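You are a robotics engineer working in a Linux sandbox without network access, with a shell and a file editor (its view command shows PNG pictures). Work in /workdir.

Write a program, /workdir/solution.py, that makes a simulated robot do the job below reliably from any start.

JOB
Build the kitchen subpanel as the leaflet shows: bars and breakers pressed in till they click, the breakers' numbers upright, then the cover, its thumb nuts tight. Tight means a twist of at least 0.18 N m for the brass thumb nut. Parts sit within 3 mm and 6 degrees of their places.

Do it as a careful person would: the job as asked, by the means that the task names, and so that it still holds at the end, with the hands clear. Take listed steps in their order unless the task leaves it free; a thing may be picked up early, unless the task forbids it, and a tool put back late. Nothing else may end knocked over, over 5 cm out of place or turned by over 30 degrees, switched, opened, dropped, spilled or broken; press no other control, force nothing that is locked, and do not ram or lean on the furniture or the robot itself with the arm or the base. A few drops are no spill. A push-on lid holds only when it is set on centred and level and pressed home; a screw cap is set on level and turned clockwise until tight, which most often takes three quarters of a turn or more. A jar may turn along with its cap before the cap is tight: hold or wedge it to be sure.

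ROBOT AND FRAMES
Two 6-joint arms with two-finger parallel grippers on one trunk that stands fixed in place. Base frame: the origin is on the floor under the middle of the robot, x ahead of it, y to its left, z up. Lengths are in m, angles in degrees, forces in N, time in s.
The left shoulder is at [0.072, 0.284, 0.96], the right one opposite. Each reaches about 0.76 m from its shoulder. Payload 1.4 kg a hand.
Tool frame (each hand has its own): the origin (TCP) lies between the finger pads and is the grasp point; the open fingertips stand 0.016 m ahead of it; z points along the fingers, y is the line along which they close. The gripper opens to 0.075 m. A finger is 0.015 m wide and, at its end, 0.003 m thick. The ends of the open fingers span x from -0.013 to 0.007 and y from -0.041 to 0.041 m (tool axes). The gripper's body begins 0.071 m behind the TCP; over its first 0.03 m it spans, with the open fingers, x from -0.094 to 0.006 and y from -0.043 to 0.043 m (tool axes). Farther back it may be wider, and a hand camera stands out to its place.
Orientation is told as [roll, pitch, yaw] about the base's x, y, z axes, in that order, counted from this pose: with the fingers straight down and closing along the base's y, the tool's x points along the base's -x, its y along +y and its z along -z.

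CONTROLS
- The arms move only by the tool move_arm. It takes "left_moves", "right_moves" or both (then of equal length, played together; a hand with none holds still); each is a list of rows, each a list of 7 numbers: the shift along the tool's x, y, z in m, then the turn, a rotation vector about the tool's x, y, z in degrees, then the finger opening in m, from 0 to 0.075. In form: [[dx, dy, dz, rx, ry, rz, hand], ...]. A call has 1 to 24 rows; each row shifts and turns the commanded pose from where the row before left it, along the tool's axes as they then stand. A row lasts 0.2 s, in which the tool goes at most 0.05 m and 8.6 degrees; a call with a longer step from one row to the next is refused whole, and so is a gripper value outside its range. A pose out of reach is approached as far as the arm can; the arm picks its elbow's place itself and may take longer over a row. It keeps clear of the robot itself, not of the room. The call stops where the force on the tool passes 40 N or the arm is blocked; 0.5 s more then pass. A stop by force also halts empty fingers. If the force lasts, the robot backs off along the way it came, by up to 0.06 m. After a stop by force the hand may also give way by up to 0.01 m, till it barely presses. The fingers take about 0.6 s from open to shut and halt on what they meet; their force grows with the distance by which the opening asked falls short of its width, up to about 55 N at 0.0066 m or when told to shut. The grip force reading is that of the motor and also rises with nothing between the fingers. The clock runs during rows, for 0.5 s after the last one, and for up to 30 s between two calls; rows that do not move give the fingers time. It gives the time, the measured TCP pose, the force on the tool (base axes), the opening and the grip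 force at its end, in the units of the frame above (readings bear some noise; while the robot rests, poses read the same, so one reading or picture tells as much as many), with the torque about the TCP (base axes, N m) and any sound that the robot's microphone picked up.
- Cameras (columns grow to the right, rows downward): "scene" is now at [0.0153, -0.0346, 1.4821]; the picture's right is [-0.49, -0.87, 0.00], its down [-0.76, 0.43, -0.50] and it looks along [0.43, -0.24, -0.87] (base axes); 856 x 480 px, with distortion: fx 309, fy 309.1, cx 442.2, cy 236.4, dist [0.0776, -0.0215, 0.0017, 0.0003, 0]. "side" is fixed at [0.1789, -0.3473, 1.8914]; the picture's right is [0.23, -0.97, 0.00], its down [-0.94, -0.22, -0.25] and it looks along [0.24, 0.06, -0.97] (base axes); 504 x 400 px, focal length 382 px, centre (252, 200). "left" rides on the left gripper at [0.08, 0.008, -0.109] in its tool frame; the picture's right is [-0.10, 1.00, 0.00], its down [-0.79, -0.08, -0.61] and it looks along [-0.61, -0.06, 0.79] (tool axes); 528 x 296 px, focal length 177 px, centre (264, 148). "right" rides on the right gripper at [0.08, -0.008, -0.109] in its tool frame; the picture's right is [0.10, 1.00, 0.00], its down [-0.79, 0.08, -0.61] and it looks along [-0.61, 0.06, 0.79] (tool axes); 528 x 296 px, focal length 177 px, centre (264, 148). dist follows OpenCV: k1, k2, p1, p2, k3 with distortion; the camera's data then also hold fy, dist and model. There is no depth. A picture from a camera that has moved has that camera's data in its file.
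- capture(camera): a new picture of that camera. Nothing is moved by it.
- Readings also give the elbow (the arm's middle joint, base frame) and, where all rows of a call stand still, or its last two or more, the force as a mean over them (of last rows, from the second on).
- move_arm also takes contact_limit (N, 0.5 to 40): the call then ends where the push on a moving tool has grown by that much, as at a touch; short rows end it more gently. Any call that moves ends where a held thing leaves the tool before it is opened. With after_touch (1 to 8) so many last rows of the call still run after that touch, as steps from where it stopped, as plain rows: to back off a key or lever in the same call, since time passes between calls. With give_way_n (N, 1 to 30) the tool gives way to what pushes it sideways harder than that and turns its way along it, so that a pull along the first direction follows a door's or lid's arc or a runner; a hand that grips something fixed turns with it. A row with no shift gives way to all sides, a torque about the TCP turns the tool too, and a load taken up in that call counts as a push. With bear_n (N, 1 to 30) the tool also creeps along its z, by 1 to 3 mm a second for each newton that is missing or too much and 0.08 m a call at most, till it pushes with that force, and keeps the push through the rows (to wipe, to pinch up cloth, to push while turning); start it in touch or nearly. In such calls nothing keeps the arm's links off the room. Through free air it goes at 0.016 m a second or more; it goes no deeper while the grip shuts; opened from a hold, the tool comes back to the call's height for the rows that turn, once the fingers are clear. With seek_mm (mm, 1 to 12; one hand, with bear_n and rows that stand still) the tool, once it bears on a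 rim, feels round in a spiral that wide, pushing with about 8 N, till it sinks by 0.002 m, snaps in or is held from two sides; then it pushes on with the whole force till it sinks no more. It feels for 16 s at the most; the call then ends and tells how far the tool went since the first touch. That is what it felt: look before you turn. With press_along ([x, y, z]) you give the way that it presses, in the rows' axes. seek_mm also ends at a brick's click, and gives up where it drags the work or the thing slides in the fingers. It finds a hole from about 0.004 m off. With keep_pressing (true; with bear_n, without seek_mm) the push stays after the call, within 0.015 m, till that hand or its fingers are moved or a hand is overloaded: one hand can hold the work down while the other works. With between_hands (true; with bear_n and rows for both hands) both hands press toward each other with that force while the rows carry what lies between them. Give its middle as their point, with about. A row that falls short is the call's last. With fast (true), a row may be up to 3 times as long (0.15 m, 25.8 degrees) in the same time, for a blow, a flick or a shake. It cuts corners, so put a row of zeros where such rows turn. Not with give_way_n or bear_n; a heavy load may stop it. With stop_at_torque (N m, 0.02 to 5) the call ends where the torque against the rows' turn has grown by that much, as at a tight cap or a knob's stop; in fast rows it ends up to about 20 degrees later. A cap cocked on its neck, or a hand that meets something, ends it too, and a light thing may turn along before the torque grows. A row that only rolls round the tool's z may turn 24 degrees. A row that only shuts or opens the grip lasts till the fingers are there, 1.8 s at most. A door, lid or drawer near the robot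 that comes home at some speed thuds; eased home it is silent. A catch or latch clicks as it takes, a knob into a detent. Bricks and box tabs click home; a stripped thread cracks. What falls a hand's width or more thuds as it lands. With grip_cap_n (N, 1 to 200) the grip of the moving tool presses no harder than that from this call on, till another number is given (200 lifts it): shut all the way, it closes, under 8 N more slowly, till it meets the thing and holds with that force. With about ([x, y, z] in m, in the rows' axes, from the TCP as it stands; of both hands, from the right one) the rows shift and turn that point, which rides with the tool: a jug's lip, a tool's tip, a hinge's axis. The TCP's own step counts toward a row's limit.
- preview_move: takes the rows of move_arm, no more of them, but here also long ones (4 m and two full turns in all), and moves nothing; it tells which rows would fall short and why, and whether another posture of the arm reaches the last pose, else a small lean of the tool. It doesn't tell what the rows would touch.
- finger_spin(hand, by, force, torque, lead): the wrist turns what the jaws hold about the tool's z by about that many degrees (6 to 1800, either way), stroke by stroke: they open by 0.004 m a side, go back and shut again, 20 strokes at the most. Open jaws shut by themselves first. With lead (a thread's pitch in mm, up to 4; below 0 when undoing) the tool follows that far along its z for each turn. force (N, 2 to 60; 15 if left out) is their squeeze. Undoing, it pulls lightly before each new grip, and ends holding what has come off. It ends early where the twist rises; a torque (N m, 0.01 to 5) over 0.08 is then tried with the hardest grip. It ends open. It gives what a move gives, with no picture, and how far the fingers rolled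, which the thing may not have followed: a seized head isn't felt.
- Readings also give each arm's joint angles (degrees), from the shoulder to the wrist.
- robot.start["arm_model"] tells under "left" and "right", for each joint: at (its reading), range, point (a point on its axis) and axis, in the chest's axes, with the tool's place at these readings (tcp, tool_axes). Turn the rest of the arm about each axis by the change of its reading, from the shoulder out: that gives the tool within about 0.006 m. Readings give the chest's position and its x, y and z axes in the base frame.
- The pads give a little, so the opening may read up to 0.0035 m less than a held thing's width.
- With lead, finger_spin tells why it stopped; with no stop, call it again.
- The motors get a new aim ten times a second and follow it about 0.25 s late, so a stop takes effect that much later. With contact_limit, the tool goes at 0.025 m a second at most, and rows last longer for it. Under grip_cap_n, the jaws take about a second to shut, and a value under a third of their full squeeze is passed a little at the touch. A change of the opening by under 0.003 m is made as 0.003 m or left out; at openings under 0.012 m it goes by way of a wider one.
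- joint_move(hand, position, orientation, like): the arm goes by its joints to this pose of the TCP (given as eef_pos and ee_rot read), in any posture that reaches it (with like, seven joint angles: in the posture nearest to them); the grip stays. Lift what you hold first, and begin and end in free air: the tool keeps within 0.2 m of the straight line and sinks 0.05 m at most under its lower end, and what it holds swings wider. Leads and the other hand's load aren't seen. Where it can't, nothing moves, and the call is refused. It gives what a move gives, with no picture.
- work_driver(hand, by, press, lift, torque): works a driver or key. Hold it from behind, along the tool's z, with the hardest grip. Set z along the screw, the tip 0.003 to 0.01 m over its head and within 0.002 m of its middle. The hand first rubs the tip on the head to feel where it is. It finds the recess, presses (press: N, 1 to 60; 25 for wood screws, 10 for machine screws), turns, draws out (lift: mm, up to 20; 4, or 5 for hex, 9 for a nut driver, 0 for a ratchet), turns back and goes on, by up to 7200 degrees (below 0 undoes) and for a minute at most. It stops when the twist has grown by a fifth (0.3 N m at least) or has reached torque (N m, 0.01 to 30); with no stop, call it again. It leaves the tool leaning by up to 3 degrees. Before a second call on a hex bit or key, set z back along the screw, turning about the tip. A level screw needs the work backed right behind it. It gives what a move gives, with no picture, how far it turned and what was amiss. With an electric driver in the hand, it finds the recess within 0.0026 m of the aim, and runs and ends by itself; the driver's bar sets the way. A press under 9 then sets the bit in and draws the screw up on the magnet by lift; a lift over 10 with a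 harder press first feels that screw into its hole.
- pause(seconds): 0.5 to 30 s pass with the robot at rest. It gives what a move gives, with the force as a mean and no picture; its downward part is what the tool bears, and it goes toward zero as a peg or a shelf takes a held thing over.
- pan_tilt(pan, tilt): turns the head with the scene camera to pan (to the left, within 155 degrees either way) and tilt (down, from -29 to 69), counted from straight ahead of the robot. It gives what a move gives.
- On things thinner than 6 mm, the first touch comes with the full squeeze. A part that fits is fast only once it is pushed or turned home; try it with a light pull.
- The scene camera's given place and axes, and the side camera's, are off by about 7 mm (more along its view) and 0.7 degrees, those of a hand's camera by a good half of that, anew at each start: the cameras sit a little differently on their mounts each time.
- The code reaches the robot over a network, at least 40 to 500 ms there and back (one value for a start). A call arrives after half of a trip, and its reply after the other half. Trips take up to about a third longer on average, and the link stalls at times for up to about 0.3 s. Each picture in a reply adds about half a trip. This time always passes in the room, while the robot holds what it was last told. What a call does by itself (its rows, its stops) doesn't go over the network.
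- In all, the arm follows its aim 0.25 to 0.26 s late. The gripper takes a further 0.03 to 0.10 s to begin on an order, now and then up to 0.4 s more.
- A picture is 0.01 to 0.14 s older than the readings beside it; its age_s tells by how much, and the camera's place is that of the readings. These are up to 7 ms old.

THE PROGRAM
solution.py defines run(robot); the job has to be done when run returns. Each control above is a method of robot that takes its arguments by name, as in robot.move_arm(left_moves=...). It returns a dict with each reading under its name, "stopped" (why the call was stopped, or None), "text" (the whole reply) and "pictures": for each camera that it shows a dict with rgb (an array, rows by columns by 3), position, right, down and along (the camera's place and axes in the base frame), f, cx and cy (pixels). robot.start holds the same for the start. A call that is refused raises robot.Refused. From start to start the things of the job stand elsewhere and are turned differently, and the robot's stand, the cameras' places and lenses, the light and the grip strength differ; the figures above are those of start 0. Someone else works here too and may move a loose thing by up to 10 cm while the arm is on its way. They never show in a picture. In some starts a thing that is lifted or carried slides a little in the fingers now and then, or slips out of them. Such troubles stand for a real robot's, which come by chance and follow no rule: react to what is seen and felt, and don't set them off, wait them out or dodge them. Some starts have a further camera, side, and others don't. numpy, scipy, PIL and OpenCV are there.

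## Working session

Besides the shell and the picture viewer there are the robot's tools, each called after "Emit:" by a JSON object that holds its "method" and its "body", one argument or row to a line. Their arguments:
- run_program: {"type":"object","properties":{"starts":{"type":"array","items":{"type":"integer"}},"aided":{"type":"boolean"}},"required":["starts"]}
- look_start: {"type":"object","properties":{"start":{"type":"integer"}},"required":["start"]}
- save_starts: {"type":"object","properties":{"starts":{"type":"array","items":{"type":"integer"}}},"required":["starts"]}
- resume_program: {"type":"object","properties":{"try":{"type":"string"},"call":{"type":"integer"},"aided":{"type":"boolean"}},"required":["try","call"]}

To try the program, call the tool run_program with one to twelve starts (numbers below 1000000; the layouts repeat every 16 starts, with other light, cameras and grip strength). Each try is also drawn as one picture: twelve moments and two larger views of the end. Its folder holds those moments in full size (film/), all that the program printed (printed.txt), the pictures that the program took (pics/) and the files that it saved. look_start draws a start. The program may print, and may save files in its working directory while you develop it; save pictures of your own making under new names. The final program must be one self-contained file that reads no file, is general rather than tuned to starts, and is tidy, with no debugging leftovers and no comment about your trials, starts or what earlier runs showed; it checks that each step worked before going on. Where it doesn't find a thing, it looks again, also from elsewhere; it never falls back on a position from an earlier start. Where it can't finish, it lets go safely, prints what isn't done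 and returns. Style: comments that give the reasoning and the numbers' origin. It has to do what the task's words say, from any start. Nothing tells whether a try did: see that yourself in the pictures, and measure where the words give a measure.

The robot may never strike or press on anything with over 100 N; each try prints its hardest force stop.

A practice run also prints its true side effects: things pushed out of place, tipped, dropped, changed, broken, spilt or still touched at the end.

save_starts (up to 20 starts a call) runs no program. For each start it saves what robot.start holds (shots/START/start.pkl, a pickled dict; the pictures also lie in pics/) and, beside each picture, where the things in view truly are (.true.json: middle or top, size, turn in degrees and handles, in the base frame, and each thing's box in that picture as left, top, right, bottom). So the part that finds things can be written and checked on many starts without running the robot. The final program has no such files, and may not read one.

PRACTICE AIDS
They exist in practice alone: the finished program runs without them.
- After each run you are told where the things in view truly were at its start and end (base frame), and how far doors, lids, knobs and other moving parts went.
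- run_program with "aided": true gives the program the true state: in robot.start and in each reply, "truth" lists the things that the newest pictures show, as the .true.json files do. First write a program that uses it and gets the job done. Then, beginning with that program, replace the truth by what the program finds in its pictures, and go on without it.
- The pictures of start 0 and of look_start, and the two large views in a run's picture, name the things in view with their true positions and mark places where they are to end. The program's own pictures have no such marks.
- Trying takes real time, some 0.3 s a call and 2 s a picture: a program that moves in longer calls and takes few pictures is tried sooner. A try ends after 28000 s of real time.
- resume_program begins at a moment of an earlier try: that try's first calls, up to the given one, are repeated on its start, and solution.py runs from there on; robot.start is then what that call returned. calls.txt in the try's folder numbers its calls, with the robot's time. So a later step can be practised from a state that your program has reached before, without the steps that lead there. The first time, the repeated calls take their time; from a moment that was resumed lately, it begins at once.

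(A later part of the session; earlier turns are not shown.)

```bash
cd /workdir; cat src/plan.py src/colours.py src/devlog.py
```

```text
from search import *


def lookout(T):
    """Where the tool waits, and its camera looks, before it goes to the grasp T."""
    return up(back(T, 0.03), 0.025)


def crowding(gap):
    """A cost for little room: none from 5 mm on, and no go under 1 mm, the arm's usual error."""
    return np.where(gap > 0.001, 3 * np.maximum(1 - gap / 0.005, 0) ** 2, np.inf)


def room_at(kind, poses, solids):
    """The gap between the solids and a part at each of these poses, all of one way to rest."""
    points = kind.footprint(kind.rest(poses[0]))
    return clearance(apply(poses, points), np.zeros(len(points)), solids[1:])


def stops_for(cell, thing, without=(), avoid=None):
    """Poses on the bench in which a thing may be put down, well apart and near enough to an arm, and a toll for each."""
    kind, solids = thing.kind, cell.solids(thing, *without)
    grid = lattice((BENCH_FRONT + 0.05, -0.56, 0.012), (0.1, 0.44, 0.012), 0.012)[::2]
    P = apply(cell.box, grid)
    hulls = [([(np.min([b[0] for b in blocks], 0), np.max([b[1] for b in blocks], 0))], T) for blocks, T in solids[1:]]
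    room = clearance(P[:, None], np.zeros(1), hulls, 0.2) - np.sort(kind.size)[1] / 2
    reach = np.min([np.linalg.norm(P[:, :2] - base[:2], axis=1) for base in BASE.values()], 0)
    score = np.where((room > 0.004) & (reach < 0.56), np.minimum(room, 0.07) - 0.02 * np.abs(grid[:, 1]), -np.inf)
    if avoid is not None:
        score[np.linalg.norm(P - avoid, axis=1) < 0.18] = -np.inf
    spots = foremost(pose(P * (1, 1, 0) + (0, 0, BENCH)), score, 18, 0.06).reshape(-1, 1, 4, 4)
    stops = [(spots @ pose(R=rot(2, rad(np.arange(0, 360, 30)))) @ T).reshape(-1, 4, 4) for T in kind.rests]
    gaps = np.concatenate([room_at(kind, poses, solids) if len(poses) else [] for poses in stops])
    tolls = 0.6 * (1 - gaps / 0.03) + np.repeat(kind.fees, len(stops[0]))
    return np.concatenate(stops)[gaps > 0.007], tolls[gaps > 0.007]


def tightness(arms, tools, widths, solids):
    """For each arm, the cost of the little room that it has at these grasps and on its way from them."""
    openings = np.minimum(widths + 0.008, 0.075)
    gap = np.minimum(hand_gap(tools, openings, solids[1:]), hand_gap(lookout(tools), openings, solids) - 0.004)
    gap = np.minimum(gap, hand_gap(tools, openings, solids[:1]) + 0.002)
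    return [crowding(np.minimum(gap, clearance(link_balls(arm, arm.solve(tools)[0]), np.full(5, 0.04), solids)))
            + 0.2 * strain(*arm.solve(lookout(tools))) for arm in arms]


def plan(cell, thing, goals, fees, entry=None, without=()):
    """The cheapest way to bring a thing to one of the goal poses, with stops on the bench to take it anew.

    Returns the cost and the steps, each (arm, grasp number, pose to take it at, pose to leave it at)."""
    kind, solids = thing.kind, cell.solids(thing, *without)
    stops, tolls = stops_for(cell, thing, without)
    starts = thing.T @ kind.turns
    poses, first, last = np.concatenate([starts, stops, goals]), len(starts), len(starts) + len(stops)
    usable = kind.clear[kind.rest(poses)]
    usable[:first] = True
    if entry is not None:
        usable[last:] = kind.final
    cost, (p, g) = np.full((2,) + usable.shape, np.inf, np.float32), np.nonzero(usable)
    for a, arm in enumerate(cell.arms):
        tools = poses[p] @ kind.tools[g]
        cost[a, p, g] = strain(*arm.solve(tools)) + (kind.risks + thing.mishaps)[g] / 2 + 0.3 * (1 + tools[:, 2, 2])
        if entry is not None:
            fit = p >= last
            cost[a, p[fit], g[fit]] += strain(*arm.solve(entry @ tools[fit]), 0.5) / 2

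    def check(p):
        """Adds what takes long to work out, and so is worked out only for poses that a plan wants."""
        g = np.nonzero(np.isfinite(cost[:, p]).any(0))[0]
        if len(g):
            cost[:, p, g] += tightness(cell.arms, poses[p] @ kind.tools[g], kind.widths[g], solids)

    checked = set()
    while True:
        # What it costs from each pose on, by going back from the goals; each pick costs 1.5.
        togo = [np.r_[np.full(last, np.inf), fees].astype(np.float32)]
        for _ in range(4):
            held = (cost + togo[-1][:, None]).min(1, keepdims=True)
            togo.append(np.r_[((cost + held).min((0, 2)) + 1.5)[:last] + np.r_[np.zeros(first), tolls], fees].astype(np.float32))
        p, steps = togo[-1][:first].argmin(), []
        total, wanted = togo[-1][p], {p}
        if not np.isfinite(total):
            return total, None
        while p < last:
            ahead = cost + togo[-2 - len(steps)][:, None]
            a, g = np.unravel_index((cost[:, p] + ahead.min(1)).argmin(), cost[:, p].shape)
            order = np.argsort(ahead[a, :, g])[:6]
            steps.append((cell.arms[a], g, poses[p], poses[order[0]]))
            p = order[0]
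            wanted |= {p} if p in checked else set(order)
        if wanted <= checked:
            return total, steps
        for p in (wanted | set(range(first)) | set(range(last, len(poses))[:24])) - checked:
            check(p)
            checked.add(p)


def drag_hand(cell, points, solids):
    """The cost, the arm, the poses of its shut gripper and the point of that which best follow these points on top of a thing."""
    yaws, leans, rolls = rad(np.mgrid[-45:46:15, 0:71:7, -110:111:22].reshape(3, -1))
    options = []
    for arm in cell.arms:
        R = rot(2, np.arctan2(*(points.mean(0) - BASE[arm.hand])[1::-1]) + yaws) @ rot(1, -leans) @ rot(2, rolls) @ DOWN
        low = FINGERS[((R @ FINGERS[:, :3].T)[:, 2] - FINGERS[:, 3]).argmin(1)]
        tips = low[:, :3] - low[:, 3:4] * R[:, 2]
        tools = pose(points[:, None] - (R @ tips[..., None])[..., 0], R)
        cost = strain(*arm.solve(tools)).max(0) + strain(*arm.solve(lookout(tools[0]))) / 4 + leans / 2 + 200 * np.maximum(0.014 - tips[:, 2], 0)
        for some in np.array_split(np.argsort(cost)[:min(np.isfinite(cost).sum(), 240)], 6):
            if len(some):
                costs = cost[some] + crowding(hand_gap(up(tools[:, some], 0.005).reshape(-1, 4, 4), 0.0, solids).reshape(-1, len(some)).min(0))
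                k = some[costs.argmin()]
                options.append((costs.min(), arm, tools[:, k], tips[k]))
                if costs.min() <= cost[some[-1]]:
                    break
    return min(options, key=lambda option: option[0], default=(np.inf,))


def pulls(kind, T, solids):
    """What straight pulls with a fingertip on top can do to a part that rests at T: (pose after, start, end) for each.

    The part follows the finger like a trailer. How fast it swings round was measured on a breaker."""
    rest = kind.rests[kind.rest(T)]
    half, middle = np.abs(rest[:3, :3]) @ kind.size / 2, apply(rest, kind.middle)
    flat, starts = np.array([(0, 0, 0), (1, 0, 0), (-1, 0, 0), (0, 1, 0), (0, -1, 0)]) * 0.0055, []
    for spot in middle + half * (0.7, 0.7, 0) * np.mgrid[-1:2, -1:2, 0:1].reshape(3, -1).T:
        depths = np.array([cast(p + (0, 0, 1), np.array([[0, 0, -1.0]]), [(kind.shape, rest)], 0)[0][0] for p in spot + flat])
        if np.ptp(depths) < 0.001 and spot[2] + 1 - depths[0] > 0.001:
            starts.append(apply(T @ inv(rest), spot + (0, 0, 1 - depths[0])))
    angles = rad(np.arange(0, 360, 30))
    steps = np.tile(0.015 * np.c_[np.cos(angles), np.sin(angles), 0 * angles], (len(starts), 1))
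    starts = np.repeat(np.reshape(starts, (-1, 3)), len(angles), 0)
    poses, ends, found = np.tile(T, (len(starts), 1, 1)), starts, []
    least = min(room_at(kind, T[None], solids)[0] - 0.0005, 0.005)
    for _ in range(12):
        if len(poses):
            lever = (ends - apply(poses, kind.centre[None])[:, 0]) * (1, 1, 0)
            turn = np.cross(lever, steps)[:, 2] / (1.2 * half[:2] @ half[:2] + (lever ** 2).sum(1))
            poses, ends = pose(ends + steps, rot(2, turn)) @ pose(-ends) @ poses, ends + steps
            free = (room_at(kind, poses, solids) > least) & (apply(inv(solids[0][1]), ends)[:, 0] > BENCH_FRONT + 0.05)
            poses, starts, ends, steps = poses[free], starts[free], ends[free], steps[free]
            found += zip(poses, starts, ends)
    return found


def effort(cell, thing, T, solids):
    """The cost of the easiest grasp on a thing that rests at T."""
    kind = thing.kind
    g = kind.clear[kind.rest(T)]
    tools = (T @ kind.turns[::len(kind.turns) // 8 + 1, None] @ kind.tools[g]).reshape(-1, 4, 4)
    widths, risks = (np.resize(v[g], len(tools)) for v in (kind.widths, kind.risks + thing.mishaps))
    costs = np.array([strain(*arm.solve(tools)) + risks for arm in cell.arms])
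    some = np.nonzero(costs.min(0) < 4)[0]
    return (costs[:, some] + tightness(cell.arms, tools[some], widths[some], solids)).min() if len(some) else np.inf


def plan_pull(cell, thing, without=()):
    """The cost of up to three pulls that bring a thing to where it is easy to take, and the first of them."""
    kind, solids, rng = thing.kind, cell.solids(thing, *without), np.random.default_rng(int(cell.arm.reply["t"]))

    def hand_cost(T, start, end):
        return drag_hand(cell, np.linspace(start, end, 3), solids)[0]

    parents, seen = [(0.0, thing.T, None)], set()
    for _ in range(3):
        children = []
        for cost, T, first in parents:
            children += [(cost + 1 + 6 * np.linalg.norm(pull[2] - pull[1]), first or pull, pull) for pull in pulls(kind, T, solids)]
        fresh, best = [], (np.inf, None)
        for cost, first, pull in sorted(children, key=lambda child: child[0]):
            key = tuple((pull[0][:2] / (0.4, 0.4, 0.4, 0.02)).round().ravel())
            if key not in seen and cost < best[0] - 0.5 and len(fresh) < 500:
                seen.add(key), fresh.append((cost, first, pull))
                # The swing is uncertain by some ten degrees.
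                middle = apply(pull[0], kind.middle)
                for turn in (-0.17, 0.17):
                    if cost < best[0]:
                        cost += effort(cell, thing, pose(middle, rot(2, turn)) @ pose(-middle) @ pull[0], solids) / 2
                if cost < best[0]:
                    best = min(best, (cost + hand_cost(*pull) / 2, first), key=lambda option: option[0])
        if best[1] is not None:
            return best
        parents = [(cost + hand_cost(*pull) / 2, pull[0], first) for cost, first, pull in (fresh[k] for k in rng.permutation(len(fresh))[:16])]
        parents = [parent for parent in parents if np.isfinite(parent[0])]
    return np.inf, None


def seat(x, y, z):
    return pose(np.array([x, y, z]) / 1000)


def blade(k):
    return seat(0, (4.5 - k) * PITCH, TRAY_FLOOR)


# The leaflet's steps 2 to 8: each part and its seat in the box's frame. Blades count from the left.
LEAFLET = ([("ground bar", seat(*POCKETS[0][:2], POCKET_FLOOR))] + [("neutral bar", seat(x, y, POCKET_FLOOR)) for x, y, _ in POCKETS[1:]]
           + [("green breaker", blade(3.5))] + [("red breaker", blade(k)) for k in (0, 5, 6)]
           + [("blue breaker", blade(k)) for k in (1, 7, 9)] + [("white breaker", blade(k)) for k in (2, 8)]
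           + [("cover", seat(0, 0, RIM))] + [("thumb nut", seat(x, y, RIM + 2)) for x, y in STUDS])


# A nut drops down its stud till it is six turns of 1 mm from the cover.
THREAD, TURNS = 0.0056, 6


def neighbours(cell, S, width):
    """The sides (1 left, -1 right) on which a breaker of this width has a fitted one next to its seat."""
    offsets = [(inv(S) @ t.T)[1, 3] for t in cell.things if t.home and "breaker" in t.name]
    return [np.sign(y) for y in offsets if abs(y) < width / 2 + 0.03]


def rolled(S, side, depth, roll, gap=0.0):
    """A breaker rolled towards one side: its low edge so deep under that neighbour's top, its face so far from it."""
    edge = pose((0, side * 0.0123, 0))
    return S @ pose((0, side * (0.0008 - gap - depth * np.tan(rad(roll))), 0.0603 - depth)) @ edge @ pose(R=rot(0, -side * rad(roll))) @ inv(edge)


def goals_for(cell, name, S):
    """The poses in which a part may be let go over its seat S, a fee for each, and the move back to where it comes from."""
    kind = KINDS[name]
    if "bar" in name:
        # Beyond the upright hand's reach a bar goes in tilted on its near edge; under 31 degrees it falls onto its foot.
        tilts, edge = np.arange(0, 25, 4), pose((-0.007, 0, 0))
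        poses = S @ pose(np.outer(tilts > 0, (-0.001, 0, 0))) @ edge @ pose(R=rot(1, -rad(tilts))) @ inv(edge)
        return (poses[:, None] @ kind.turns).reshape(-1, 4, 4), np.repeat((tilts / 12) ** 2, 2), pose((0, 0, 0.012))
    if "breaker" in name:
        sides, goal = neighbours(cell, S, kind.size[1]), up(S, 0.014)
        return goal[None], np.zeros(1), (rolled(S, sides[0], -0.012, 7) if len(sides) == 2 else up(S, 0.05)) @ inv(goal)
    return up(S, 0.002 if name == "cover" else THREAD) @ kind.turns, np.zeros(len(kind.turns)), pose((0, 0, 0.025))
from grips import *


def tints(rgb):
    """Brightness and two tints, as logarithms; the offset keeps the grain of dark pixels down."""
    return np.log(np.asarray(rgb, np.float32) + 6) @ np.array([[1 / 3, 1, 0], [1 / 3, -1, 1], [1 / 3, 0, -1]], np.float32)


def bench_colour(pixels):
    """The bench's colour among pixels of it and of parts: in any light it is the warmest that covers much."""
    if len(pixels) < 300:
        return COLOURS[0, 0]
    warmth = tints(pixels) @ (0, 1, 1)
    return np.median(pixels[np.abs(warmth - np.percentile(warmth, 75, method="lower")) < 0.13], 0)


def likeness(seen, colour, brightness, grain, fading):
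    """How likely these tints are for a colour. Shade and glare change brightness and a tint's strength, but hardly which it is."""
    mean = tints(colour)
    tint = mean * (0, 1, 1)
    spread = np.diag([brightness] + [grain + 0.05 * np.linalg.norm(tint)] * 2) ** 2 + fading ** 2 * np.outer(tint, tint)
    z = (seen - mean) @ np.linalg.cholesky(np.linalg.inv(spread)).astype(np.float32)
    q = 1 / (1 + np.einsum("...k,...k", z, z) / 5)
    return (q * q) * (q * q) / np.float32(np.linalg.det(spread) ** 0.5)


def weigh_colours(cam, bench):
    """Gives the camera its odds: per pixel, for each paint on top and on a side, from -1 (surely not) to 1 (just so)."""
    picture = tints(cv2.GaussianBlur(cam.image, (0, 0), 0.6)) - tints(bench) + tints(COLOURS[0, 0])
    cam.odds = np.zeros((cam.h, cam.w, 2 * len(PAINTS)), np.float16)
    for seen, odds in zip(np.array_split(picture, 8), np.array_split(cam.odds, 8)):
        likes = np.stack([likeness(seen, *args) for top, side in COLOURS for args in ((top, 0.25, 0.025, 0.2), (side, 0.35, 0.05, 0.25))], -1)
        likes[..., 0] = likeness(seen, COLOURS[0, 0], 0.3, 0.015, 0.08)
        # Brass that mirrors a lamp is too bright for the camera, and pales.
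        likes[..., 2 * PAINTS.index("brass")] += likeness(seen, (260, 255, 175), 0.2, 0.05, 0.4)
        # Tin mirrors whatever is round it, and so comes in any grey.
        likes[..., 2 * PAINTS.index("tin"):][..., :2] += np.stack([likeness(seen, np.array((1.03, 1, 0.98)) * grey, 0.3, 0.03, 0.2)
                                                                   for grey in (115, 60)], -1)
        # A nut's polished top is as often dark as its side is bright.
        likes[..., -2:] = 0.75 * likes[..., 2 * PAINTS.index("brass"):][..., :2].sum(2, keepdims=True)
        usual = 0.4 * likes[..., :1] + 0.6 * likes.mean(2, keepdims=True)
        odds[:] = (likes - usual) / (likes + usual)


def cover_up(mask, cam, solids):
    """Marks the pixels that the solids, given as (blocks, pose), cover."""
    corners = np.indices((2, 2, 2)).reshape(3, -1).T
    for blocks, T in solids:
        for lo, hi, *_ in blocks:
            # Long blocks go in pieces, since the lens bends their outline and a part of them may lie behind the camera.
            cuts = ((hi - lo) / 0.16).astype(int) + 1
            cells = np.indices(cuts).reshape(3, -1).T[:, None] + corners
            Q = apply(inv(cam.T) @ T, lo + cells * (hi - lo) / cuts)
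            for uv in cam.pixels(Q[Q[..., 2].max(1) > 0.02]).clip(-8000, 8000):
                cv2.fillConvexPoly(mask, cv2.convexHull((uv * 4).astype(np.int32)), 1, shift=2)
    return mask


def foremost(poses, scores, count, apart):
    """The poses with the highest scores, leaving out those nearer than apart (m) and 30 degrees to a better one."""
    best, scores = [], scores.copy()
    while len(best) < count and np.isfinite(scores.max()):
        best.append(poses[scores.argmax()])
        scores[(np.abs(poses - best[-1])[:, :3] < (0.5, 0.5, 0.5, apart)).all((1, 2))] = -np.inf
    return np.array(best)


class Look:
    """What a shape looks like from each of 218 directions: points spread evenly over its outline, with their paints.

    The first MARKS of them lie on its telltale paint."""
    MARKS, POINTS = 32, 112

    def __init__(self, shape, paint):
        self.shape, self.paint = shape, PAINTS.index(paint)
        self.middle, self.radius = (shape.low + shape.high) / 2, np.linalg.norm(shape.high - shape.low) / 2
        self.points, self.paints = np.zeros((343, self.POINTS, 3), np.float32), np.zeros((343, self.POINTS), int)
        self.areas, self.normals = np.zeros((343, self.POINTS), np.float32), np.zeros_like(self.points)
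        n = np.arange(2500)
        spiral = self.radius * np.sqrt(n / len(n))[:, None] * np.c_[np.cos(2.39996 * n), np.sin(2.39996 * n)]
        for k, cell in enumerate(np.indices((7, 7, 7)).reshape(3, -1).T - 3):
            if np.abs(cell).max() == 3:
                eye = self.middle + cell / np.linalg.norm(cell)
                rays = self.middle + spiral @ scipy.linalg.null_space(cell[None]).T - eye
                dist, paints, normals = shape.cast(eye, rays)
                for marks, span in ((True, slice(self.MARKS)), (False, slice(self.MARKS, None))):
                    hits = np.nonzero(np.isfinite(dist) & ((paints == self.paint) == marks))[0]
                    if len(hits):
                        some = hits[np.linspace(0, len(hits) - 1, len(self.paints[k, span])).astype(int)]
                        self.points[k, span], self.paints[k, span] = eye + rays[some] * dist[some, None], paints[some]
                        self.normals[k, span] = normals[some]
                        self.areas[k, span] = np.pi * self.radius ** 2 * len(hits) / len(n) / len(some)

    def direction(self, eyes):
        v = eyes - self.middle
        return ((3 * v / np.abs(v).max(-1, keepdims=True)).round().astype(int) + 3) @ (49, 7, 1)

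    def score(self, cams, poses):
        """Per pose: how much of the pictures bears it out, less what speaks against it, and how much of it is in view."""
        scores, shown = np.zeros(len(poses)), np.zeros(len(poses))
        for cam in cams:
            T = (inv(cam.T) @ poses).astype(np.float32)
            mid = apply(T, self.middle[None])[:, 0]
            near = np.nonzero((mid[:, 2] > 0.03) & (np.abs(cam.pixels(mid) - cam.c) < cam.c + 20).all(1))[0]
            k = self.direction(inv(T[near])[:, :3, 3])
            Q = apply(T[near], self.points[k])
            u, v = np.moveaxis((cam.pixels(Q) + 0.5).astype(np.int32), -1, 0)
            inside = (u >= 0) & (u < cam.w) & (v >= 0) & (v < cam.h)
            u, v = u * inside, v * inside
            # Near pictures count for more than far ones, and the telltale paint for three times its area.
            weights = self.areas[k] * inside * (Q[..., 2] < cam.free[v, u]) * (cam.f[0] / np.linalg.norm(mid[near], axis=1))[:, None]
            weights[:, :self.MARKS] *= 3
            side = (self.normals[k] @ poses[near, 2, :3, None].astype(np.float32))[..., 0] < 0.5
            scores[near] += (weights * (cam.odds[v, u, 2 * self.paints[k] + side] - cam.explained[v, u])).sum(1)
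            shown[near] += weights.sum(1)
        return scores, shown

    def seeds(self, cams, rests, count, rng):
        """Resting poses that put a point of the telltale paint on a pixel that looks like it."""
        masks = [cv2.morphologyEx(((cam.odds[..., 2 * self.paint] - cam.explained > 0.4) & (cam.free > 0)).astype(np.uint8),
                                  cv2.MORPH_OPEN, np.ones((2, 2))) for cam in cams]
        shares, found = np.sqrt([mask.sum() for mask in masks]), [np.zeros((0, 4, 4))]
        for cam, mask, share in zip(cams, masks, shares):
            if share:
                n = int(count * share / shares.sum()) + 1
                uv = rng.choice(np.argwhere(mask)[:, ::-1], n)
                T = pose((0, 0, BENCH), rot(2, rng.uniform(-np.pi, np.pi, n))) @ rng.choice(rests, n)
                k = self.direction(self.middle - (cam.rays(uv)[:, None] @ T[:, :3, :3])[:, 0])
                P = apply(T, self.points[k, rng.integers(self.MARKS, size=n)][:, None])[:, 0]
                found.append(pose(cam.on_plane(uv, P[:, 2]) - P) @ T)
        return np.concatenate(found)

    def climb(self, cams, poses, rng, keep=6, normal=(0, 0, 1)):
        """Takes the best few poses that are well apart to the nearest summits, within the plane of this normal (zero: freely).

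        Returns poses, scores and agreements."""
        along = np.outer(normal, normal)
        freedom = scipy.linalg.block_diag(np.eye(3) - along, 1.5 / self.radius * (along if along.any() else np.eye(3)))
        best = foremost(poses, self.score(cams, poses)[0], keep, self.radius / 2)
        for step in self.radius * np.array([0.16, 0.12, 0.08, 0.05, 0.03, 0.015]):
            moves = rng.normal(size=(len(best), 40, 6)) * step * (np.arange(40) > 0)[:, None] @ freedom
            mid, turns = apply(best, self.middle[None]), Rotation.from_rotvec(moves[..., 3:].reshape(-1, 3)).as_matrix()
            tried = pose(mid + moves[..., :3], turns.reshape(-1, 40, 3, 3)) @ pose(-mid) @ best[:, None]
            scores = self.score(cams, tried.reshape(-1, 4, 4))[0].reshape(len(best), -1)
            best = tried[np.arange(len(best)), scores.argmax(1)]
        scores, shown = self.score(cams, best)
        order = np.argsort(-scores)
        return best[order], scores[order], (scores / (shown + 1e-9))[order]


TELLTALE = {"cover": "yellow", "green breaker": "green", "red breaker": "red", "blue breaker": "blue", "white breaker": "white",
            "ground bar": "brass", "neutral bar": "tin", "thumb nut": "nut"}


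@functools.cache
def look_of(name):
    return Look(KINDS[name].shape, TELLTALE[name])
"""Development only: notes and marked-up pictures."""
from colours import *
import os,time,resource
class D: robot=None;n=0;f=None
def six(T): return np.r_[T[:3,3]*1e3,np.degrees(logm(T[:3,:3]))]
def fmt(v,n=1): return '['+' '.join('%.*f'%(n,x) for x in np.ravel(v))+']'
def mmd(v): return fmt(np.asarray(v)*[1e3,1e3,1e3,57.3,57.3,57.3])
def note(*a,loud=False):
    s='%d t%.0f '%(D.robot.n,D.robot.last['t']) if D.robot else ''
    s+=' '.join(map(str,a))
    if D.robot is None or loud: print(s,flush=True)
    if D.robot:
        D.f=D.f or open('notes.txt','w');D.f.write(s+'\n');D.f.flush()
def truly(C,thing,T):
    """truth minus belief (mm), box-relative, for the nearest true thing of that kind in the last picture"""
    tr=getattr(D.robot,'truth',None) if D.robot else None
    if not tr: return ''
    bx=TRUEBOX(C);m=apply(bx@inv(C.box)@T,thing.kind.middle)
    c=[np.array(t['centre'])-m for t in tr if thing.name.split()[0] in t['name'] and 'centre' in t]
    return 'T'+fmt(min(c,key=np.linalg.norm)*1e3) if c else ''
def TRUEBOX(C): return pose((*(C.box[:2,3]/.05).round()*.05,.73))
def show(cell,cam,poses=(),thing=None,arm=None):
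    if D.robot is None: return
    shapes=[(BOX,cell.box)]+[(t.shape,t.T) for t in cell.things if t.T is not None and t is not thing]+[(thing.shape,T) for T in poses]
    e=Edges(cam,shapes,range(len(shapes)),BENCH)
    im=cv2.resize(cam.rgb[:240,:,::-1] if cam.name!='scene' else cam.rgb[...,::-1],None,fx=2,fy=2,interpolation=cv2.INTER_CUBIC);im=(255*(im/255.)**.7).astype('uint8')
    for u,w in zip(e.uv,e.which): cv2.circle(im,tuple(((u+.5)*16-4).round().astype(int)),5,(255,0,255) if w>=len(shapes)-len(poses) else (0,255,0),-1,cv2.LINE_AA,3)
    cv2.putText(im,str(D.robot.n),(5,im.shape[0]-8),0,.7,(0,255,255),2)
    os.makedirs('m',exist_ok=True);cv2.imwrite('m/%d.jpg'%D.robot.n,im)
def save(C,name):
    import pickle
    r=C.robot;C.robot=None
    for a in C.arms: a.robot=None
    os.makedirs('c',exist_ok=True);pickle.dump(C,open('c/%d.cell'%r.n,'wb'));note('saved',name,'cpu %.0f rss %d'%(time.process_time(),resource.getrusage(0).ru_maxrss/1024))
    C.robot=r
    for a in C.arms: a.robot=r
def restore(robot,run,n):
    import pickle
    C=pickle.load(open('/workdir/runs/%s/c/%d.cell'%(run,n),'rb'));C.robot=robot;robot.n=n
    for a in C.arms: a.robot=robot;a.wound=np.zeros(6)
    for t in C.things: t.__dict__.setdefault('mishaps',0.);t.__dict__.setdefault('strayed',False)
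    C.__dict__.setdefault('arm',C.arms[0]);C.__dict__.setdefault('origin',None)
    return C
def restof(k,T): return 'USSEEX'[int(np.argmax(k.rests[:,2,:3]@T[2,:3]))]
def desc(t,steps):
    k=t.kind;o=restof(k,t.T)+fmt(t.middle[:2]*1e3,0)
    for a,g,A,B in steps:
        lean=lambda T:np.degrees(np.arccos(-(T@k.tools[g])[2,2]))
        o+='-%s%s%.0f/%.0f-%s'%(a.hand[0],'xyz'[np.abs(k.tools[g][:3,1]).argmax()],lean(A),lean(B),restof(k,B))
    return o
```

View /workdir/start0/pics/000_scene.png

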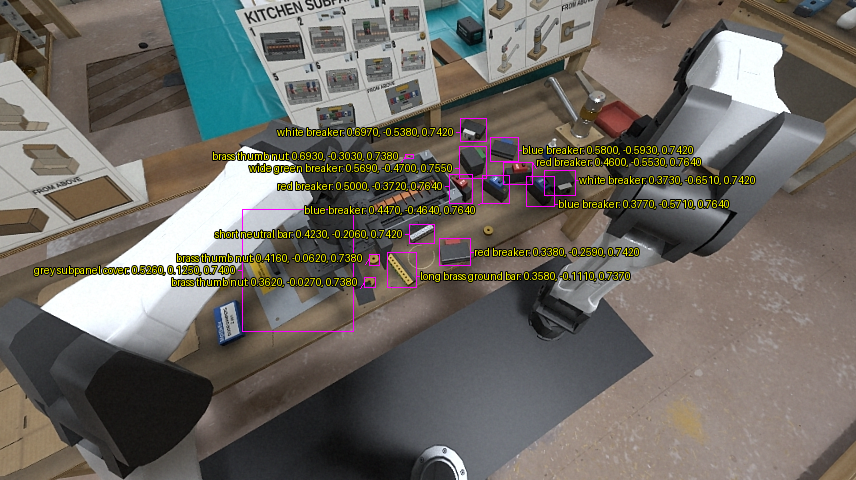

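```bash
cd /workdir; ls runs | tail -30; ls data; cat src/tap.py; cat ev.py; cat tplan.py; cat mkheld3.py; cat heldset.py; cat dev.py | head -80; du -sh runs; df -h . | tail -1
```

```text
020_start1
021_start1
022_start1
023_start12
023_start2
023_start5
024_start12
025_start12
026_start12
027_start12
028_start12
029_start1
029_start14
030_start1
031_start1
032_start1
033_start1
034_start1
035_start1
036_start1
037_start1
038_start16
038_start17
038_start18
038_start19
038_start20
038_start21
038_start22
038_start23
039_start18
0.cell
0.det
1.cell
1.det
10.cell
10.det
11.cell
11.det
12.cell
12.det
13.cell
13.det
14.cell
14.det
2.cell
2.det
3.cell
3.det
4.cell
4.det
5.cell
5.det
6.cell
6.det
7.cell
7.det
8.cell
8.det
9.cell
9.det
held_16.pk
held_20.pk
held_23.pk
heldtruth.pk
"""Development only: records calls and pictures."""
import pickle,zlib,time
import numpy as np
class Tap:
    def __init__(s,r):
        s.r=r;s.start=r.start;s.Refused=r.Refused;s.last=r.start;s.f=open('log.pk','wb');s.tag='';s.truth=None;s.n=0;s.t0=time.time();s.slim={k:v for k,v in r.start.items() if k not in('pictures','truth')}
    def note(s,**kw):
        pickle.dump(dict(kw,n=s.n),s.f);s.f.flush()
    def __getattr__(s,name):
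        def call(**kw):
            r=getattr(s.r,name)(**kw);s.n+=1
            if name=='capture':
                s.truth=r.get('truth')
                s.note(call=name,cam=kw['camera'],tag=s.tag,pic=r['pictures'][kw['camera']],truth=r.get('truth'),last=s.slim)
            else:
                s.slim={k:v for k,v in r.items() if k not in('pictures','truth')};s.last=r
                s.note(call=name,tag=s.tag,kw=kw,r=s.slim)
            return r
        return call
import sys,re,glob
# ev.py RUNPREFIX [a b]: compact stream of events
a,b=(int(sys.argv[2]),int(sys.argv[3])) if len(sys.argv)>3 else (0,99999)
for run in sorted(glob.glob('runs/%s*'%sys.argv[1])):
    out=[];L=[l.rstrip() for l in open(run+'/notes.txt')];downs=0
    for i,l in enumerate(L):
        w=l.split()
        if len(w)<3 or not w[0].isdigit():
            out.append(('',l[-80:]));continue
        if not a<=int(w[0])<=b: continue
        k=w[2];s=None
        if k=='plan': s='%s%s'%(w[3][:2].upper(),re.sub(r'\[.*\]','',' '.join(w[4:]).split(' ',1)[1] if w[3]!='cover' else ' '.join(w[4:])).replace('-',''))
        elif k=='press' and not (i+1<len(L) and ' press ' in L[i+1]): s='P%.0f%s'%(float(w[3]),'*' if 'snap' in l else '')
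        elif k=='SETBACK': s='!'+' '.join(w[4 if w[3]=='cover' else 5:])[:32].replace('the ','')
        elif k=='NOT': s='NOTFAST'
        elif k=='NO': s='NOMOVE'
        elif k in('drag','replan','blocked','strayed','end','turned','cover'): s=k+(' '.join(w[3:5]) if k=='turned' else '')
        elif 'FAILED' in l: s='FAILED'
        elif k=='watch' and 'slid' in l: s='s'
        elif k=='down': s='d'
        if s: out.append((w[0],s))
    t=[];prev=None;c=0
    for n,s in out+[('',None)]:
        if s==prev: c+=1;continue
        if prev: t.append(('' if len(prev)<3 or prev[0]=='P' else pn+':')+prev+('x%d'%c if c>1 else ''))
        prev,pn,c=s,n,1
    print(run[5:],' '.join(t),'\n')
import sys,time,os;os.environ['OPENBLAS_NUM_THREADS']='1';sys.path[:0]=['/workdir/src']
import dev,pickle
from work import *
import work
def load(s):
    C=pickle.load(open(f'data/{s}.det','rb'))
    for a in C.arms: a.bias[:]=0;a.fix=np.eye(4)
    for t in C.things: t.mishaps=0.;t.strayed=False
    C.phantoms=[];C.arm=C.arms[0]
    return C
if __name__=='__main__':
 work.note=lambda *a,**k:None
 lo,hi=map(int,sys.argv[1].split(':'))
 for s in (sys.argv[2:]):
    C=load(s);t0=time.time();out=[];n=0
    for k,(name,S) in enumerate(LEAFLET[:hi]):
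        S=C.box@S
        for it in range(12):
            cand=[t for t in C.things if t.name==name and not t.home and t.T is not None]
            if not cand: break
            t=cand[0]
            if k<lo: break
            m=choose(C,name,S)
            if m is None: out.append('NONE %s %s %s'%(name,restof(t.kind,t.T),fmt(apply(inv(C.box),t.middle)[:2]*1e3,0)));break
            u=m.args[1]
            if m.func is drag: out.append('pull %s%s'%(u.name,fmt((m.args[4]-m.args[3])[:2]*1e3,0)));u.T=m.args[2]
            elif m.args[3] is None: out.append('clear %s for %s'%(u.name,name));u.T=m.args[2][0][3];n+=1
            else: t=u;n+=len(m.args[2]);break
        if cand: t.T,t.home=S,True
    print(s,'%.0fs'%(time.time()-t0),n,out,flush=True)
from heldset import *
out=[]
for f in sorted(glob.glob('data/held_*.pk')):
    for pics in pickle.load(open(f,'rb')):
        G=None;cs=[]
        for blob,e in pics:
            C,arm,cam=load(blob,e)
            if G is None: G=C.anchor;g0=-(C.held.T@G)[2,:3]
            C.anchor=G;c,ok=truth_in_tool(C,arm,cam,e)
            if c is not None and ok and np.linalg.norm(c-apply(inv(G),C.held.kind.middle))<.04: cs.append((blob,e,c))
        if cs: out.append(dict(run=f[-5:-3],name=C.held.name,G=G,g0=g0,c=np.median([c[2] for c in cs[:3]],0),pics=[c[:2] for c in cs[:2]]))
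import collections
keep=[];cnt=collections.Counter()
for d in out:
    cnt[d['run'],d['name']]+=1
    if cnt[d['run'],d['name']]<=(9 if 'bar' in d['name'] else 4): keep.append(d)
pickle.dump(keep,open('data/held3.pk','wb'));print(collections.Counter(d['name'] for d in keep))
import sys,os,pickle,glob
os.environ['OPENBLAS_NUM_THREADS']='1'
sys.path[:0]=['/workdir/src','/workdir']
from work import *
import dev
cv2.setNumThreads(1)
def load(blob,e):
    C=pickle.loads(blob);arm=C.arms[e['cam']=='right'];arm.robot=dev.Replay(e);return C,arm,arm.picture()
def truth_in_tool(C,arm,cam,e):
    """true centre in the tool frame, whether the box was located"""
    ok=C.locate(arm,cam) is not None;t=C.held;tool=arm.tool();m=apply(tool@inv(C.anchor),t.kind.middle)
    c=[apply(C.box@inv(TRUEBOX(C)),x['centre']) for x in e['truth'] if t.name.split()[0] in x['name'] and 'centre' in x]
    return (apply(inv(tool),min(c,key=lambda c:np.linalg.norm(c-m))) if c else None),ok
if __name__=='__main__':
    out=[]
    for f in sorted(glob.glob('data/held_*.pk')):
        for pics in pickle.load(open(f,'rb')):
            G=None;cs=[]
            for blob,e in pics:
                C,arm,cam=load(blob,e);G=C.anchor if G is None else G;C.anchor=G
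                c,ok=truth_in_tool(C,arm,cam,e)
                if c is not None: cs.append((e['n'],c-apply(inv(G),C.held.kind.middle),ok,-arm.tool()[2,:3]))
            if cs:
                out.append((f[-5:-3],C.held.name,G,cs))
                good=[c for c in cs if c[2]] or cs;d=good[0][1]
                if np.hypot(d[0],d[2])>.0055: print(f[-5:-3],cs[0][0],C.held.name[:5],'xyz'[np.abs(G[:3,1]).argmax()],' '.join(fmt(c[1]*1e3,0)+'?'*(not c[2]) for c in cs[:3]),'g0',fmt(-(C.held.T@G)[2,[0,2]],1),'g',fmt(cs[0][3][[0,2]],1),'pad-mid',fmt((apply(inv(G),C.held.kind.middle)-PAD)[[0,2]]*1e3,0))
    pickle.dump(out,open('data/heldtruth.pk','wb'));print(len(out))
import sys,pickle,time
sys.path.insert(0,'/workdir/src')
from parts import *
from mont import mont
np.set_printoptions(precision=4,suppress=True,linewidth=170)
def load(run): return pickle.load(open(f'/workdir/runs/{run}/log.pkl','rb'))
def camof(e,grow=7):
    c=Camera(e['pic']);h=e['cam']
    if h in('left','right'):
        hide_gripper(c,mount(h),e['last'][h+'_gripper_width']);c.hidden=cv2.dilate(c.hidden,np.ones((grow,grow)))
    return c
def draw(c,e,s=2,crop=None,miss=None,g=.65,label=''):
    l,t,r,b=crop or (0,0,c.w,c.h)
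    im=cv2.resize(c.rgb[t:b,l:r,::-1],None,fx=s,fy=s,interpolation=cv2.INTER_CUBIC);im=(255*(im/255.)**g).astype('uint8')
    for i,u in enumerate(e.uv if e is not None else []):
        col=(0,255,0) if miss is None or miss[i] else (255,0,255)
        cv2.circle(im,tuple(((u-(l,t)+.5)*s*8-4).round().astype(int)),6,col,-1,cv2.LINE_AA,3)
    cv2.putText(im,label,(5,im.shape[0]-8),0,.6,(0,255,255),2)
    return im
def good(f): return (np.abs(f.miss)<1)&(f.weight>.15)
def refine(make,G,views,fixed=(),rounds=4,step=.003,prior=2.,reach=2.5,others=None):
    """views: list of [cam,T] ; make(G)->blocks ; adjusts params and camera poses"""
    keys=[k for k in G if k not in fixed];G=dict(G)
    for it in range(rounds):
        B=make(G);S=Shape(B,step);d=[]
        for k in keys:
            B2=make({**G,k:G[k]+.01});d.append((np.array([b[0] for b in B2])-S.lo,np.array([b[1] for b in B2])-S.hi))
        H=np.eye(len(keys))/prior**2;g=np.zeros(len(keys));sh=[]
        for c,T in views:
            f=Fit(c,[(S,T)],[0],[],np.diag([.002]*3+[.01]*3),T[2,3]-.2 if others else .73,wide=False)
            if f.count<30: continue
            e=Edges(c,[(S,T)],[0],T[2,3]-.2 if others else .73);J=e.slopes([0]);off,cl=e.peaks(reach if it<rounds-2 else 1.5)
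            u=(e.P-S.lo[e.owner])/(S.hi-S.lo)[e.owner]
            Jp=np.stack([((a[e.owner]*(1-u)+b[e.owner]*u)*J[:,6:9]).sum(1)/.01 for a,b in d],1)
            w=cl/(1+(off/(1.5 if it<rounds-2 else .7))**2);Jc=J[:,:6]
            M=np.linalg.inv(Jc.T@(Jc*w[:,None])+np.eye(6)*1e2);X=Jp.T@(Jc*w[:,None])
            H+=Jp.T@(Jp*w[:,None])-X@M@X.T;g+=Jp.T@(w*off)-X@M@(Jc.T@(w*off));sh.append(f.share[0])
        dx=np.linalg.solve(H,g)
        for k,v in zip(keys,dx): G[k]=round(G[k]+float(v),2)
    print(np.mean(sh),G);print({k:round(float(s),2) for k,s in zip(keys,np.sqrt(np.diag(np.linalg.inv(H)))) if s>.15})
    return G
import glob
def runof(start,k=-1): return sorted(glob.glob(f'/workdir/runs/*_start{start}'))[k]
def tape(run):
    out=[];f=open((run if run[0]=='/' else sorted(glob.glob(f'/workdir/runs/{run}*'))[0])+'/log.pk','rb')
    while True:
        try: out.append(pickle.load(f))
        except Exception: return out
class Replay:
    def __init__(s,e): s.e=e
    def capture(s,camera): return dict(pictures={camera:s.e['pic']})
def relook(run,cellno,n,T=None):
    """cell, arm and located camera for picture n of a run"""
    import work
    C=pickle.load(open(sorted(glob.glob(f'/workdir/runs/{run}*'))[0]+f'/c/{cellno}.cell','rb'))
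    e=[e for e in (T or tape(run)) if e['call']=='capture' and e['n']==n][0];arm=C.arms[e['cam']=='right']
    arm.robot=Replay(e);arm.take(e['last']);arm.fix=np.eye(4);cam=arm.picture();C.locate(arm,cam,.005,1)
    return C,arm,cam
1.1G	runs
/dev/vda        252G  3.4G   78G   5% /
```

```bash
cd /workdir; cat prs.py; python prs.py 038 | cut -c1-190 | head -70; cat sol_t.py; tail -30 runs/039_start18/notes.txt | cut -c1-200
```

```text
import re,glob,sys,numpy as np
for run in sorted(glob.glob('runs/%s*'%sys.argv[1])):
    L=[l.rstrip() for l in open(run+'/notes.txt')];name='';print(run[-2:],end=': ')
    for i,l in enumerate(L):
        w=l.split()
        if len(w)>3 and w[2]=='saved': name=w[3][:3]
        if len(w)>3 and w[2]=='seated':
            P=[]
            for m in L[i+1:]:
                if ' press ' not in m: break
                P.append(m)
            if not P: continue
            v=lambda m:[np.array(x.split(),float) for x in re.findall(r'\[([^\]]*)\]',m)]
            a,b=v(P[0]),v(P[-1]);nxt=L[i+1+len(P)]
            ok='*' if 'snap' in P[-1] else ('-' if 'NOT FAST' in nxt+L[i+2+len(P)] else '+')
            print('%s %.0f%s(%.0f,%.0f)'%(name,float(P[-1].split()[3]),ok,a[1][0],a[1][1]),end='; ')
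    print()
16: gro 23*(1,1); gre 19*(-0,-0); red 22*(6,2); red 24*(-0,-0); red 10*(1,0); blu 18*(1,-0); blu 20*(1,-0); blu 20*(-1,-1); whi 18*(2,2); whi 20*(-0,-0); 
17: gro 11-(2,1); neu 15*(-1,0); neu 16*(-0,0); red 18*(4,-1); 
18: gro 15-(1,-1); gro 16-(-1,-1); neu 21*(-2,1); gre 17*(-0,2); red 14*(3,-0); red 26*(3,2); red 18*(3,1); blu 25*(1,-0); blu 22*(4,2); blu 23*(-2,-0); whi 27-(3,-2); whi 28-(1,-1); 
19: neu 24*(0,0); gre 14*(1,-0); red 19+(3,-1); red 23*(-0,-0); red 14*(1,0); blu 17*(0,-0); blu 19*(1,0); blu 19*(1,1); whi 22-(4,2); whi 21*(3,2); whi 10*(1,0); 
20: gro 12-(1,0); neu 15*(-2,-1); 
21: gro 11*(2,-2); neu 26*(1,0); neu 16*(0,-0); gre 22*(-0,0); red 19*(5,-2); red 17*(1,-0); blu 23*(2,-1); blu 22*(1,-0); blu 14*(-0,-0); whi 26-(3,-2); whi 28*(-1,-1); 
22: neu 16*(2,-1); neu 15*(1,0); gre 22*(4,-2); red 19*(4,-1); red 17*(4,-1); red 21*(2,0); blu 28*(5,-2); blu 24-(2,-0); blu 24*(-0,-1); blu 22*(1,-0); whi 25-(4,-1); whi 25-(2,-1); whi 25+
23: gro 15+(2,2); gre 22*(2,-0); red 19*(3,-0); red 18*(3,-1); red 22*(2,-1); blu 15*(1,-0); blu 20-(4,-2); 
import sys,os
sys.path[:0]=['/workdir/src','/workdir']
from work import *
def run(robot):
    r=robot.start
    for k in range(5):
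        T=tool_pose(r,'right');d=(T[:3,:3].T@[0.1,0.05,-1]).tolist()
        try: r=robot.move_arm(right_moves=[[0]*7]*12,bear_n=(15,22,30,30,30)[k],press_along=d,keep_pressing=True)
        except robot.Refused as e: print(e);break
        print(r['t'],r['right_eef_pos'],r['right_ft_force'],r['right_joint angles'],r['stopped'],r.get('heard'),r['text'].split('\n')[0][:160])
        if r['stopped'] or r.get('heard'): breaktail: cannot open 'runs/039_start18/notes.txt' for reading: No such file or directory
```

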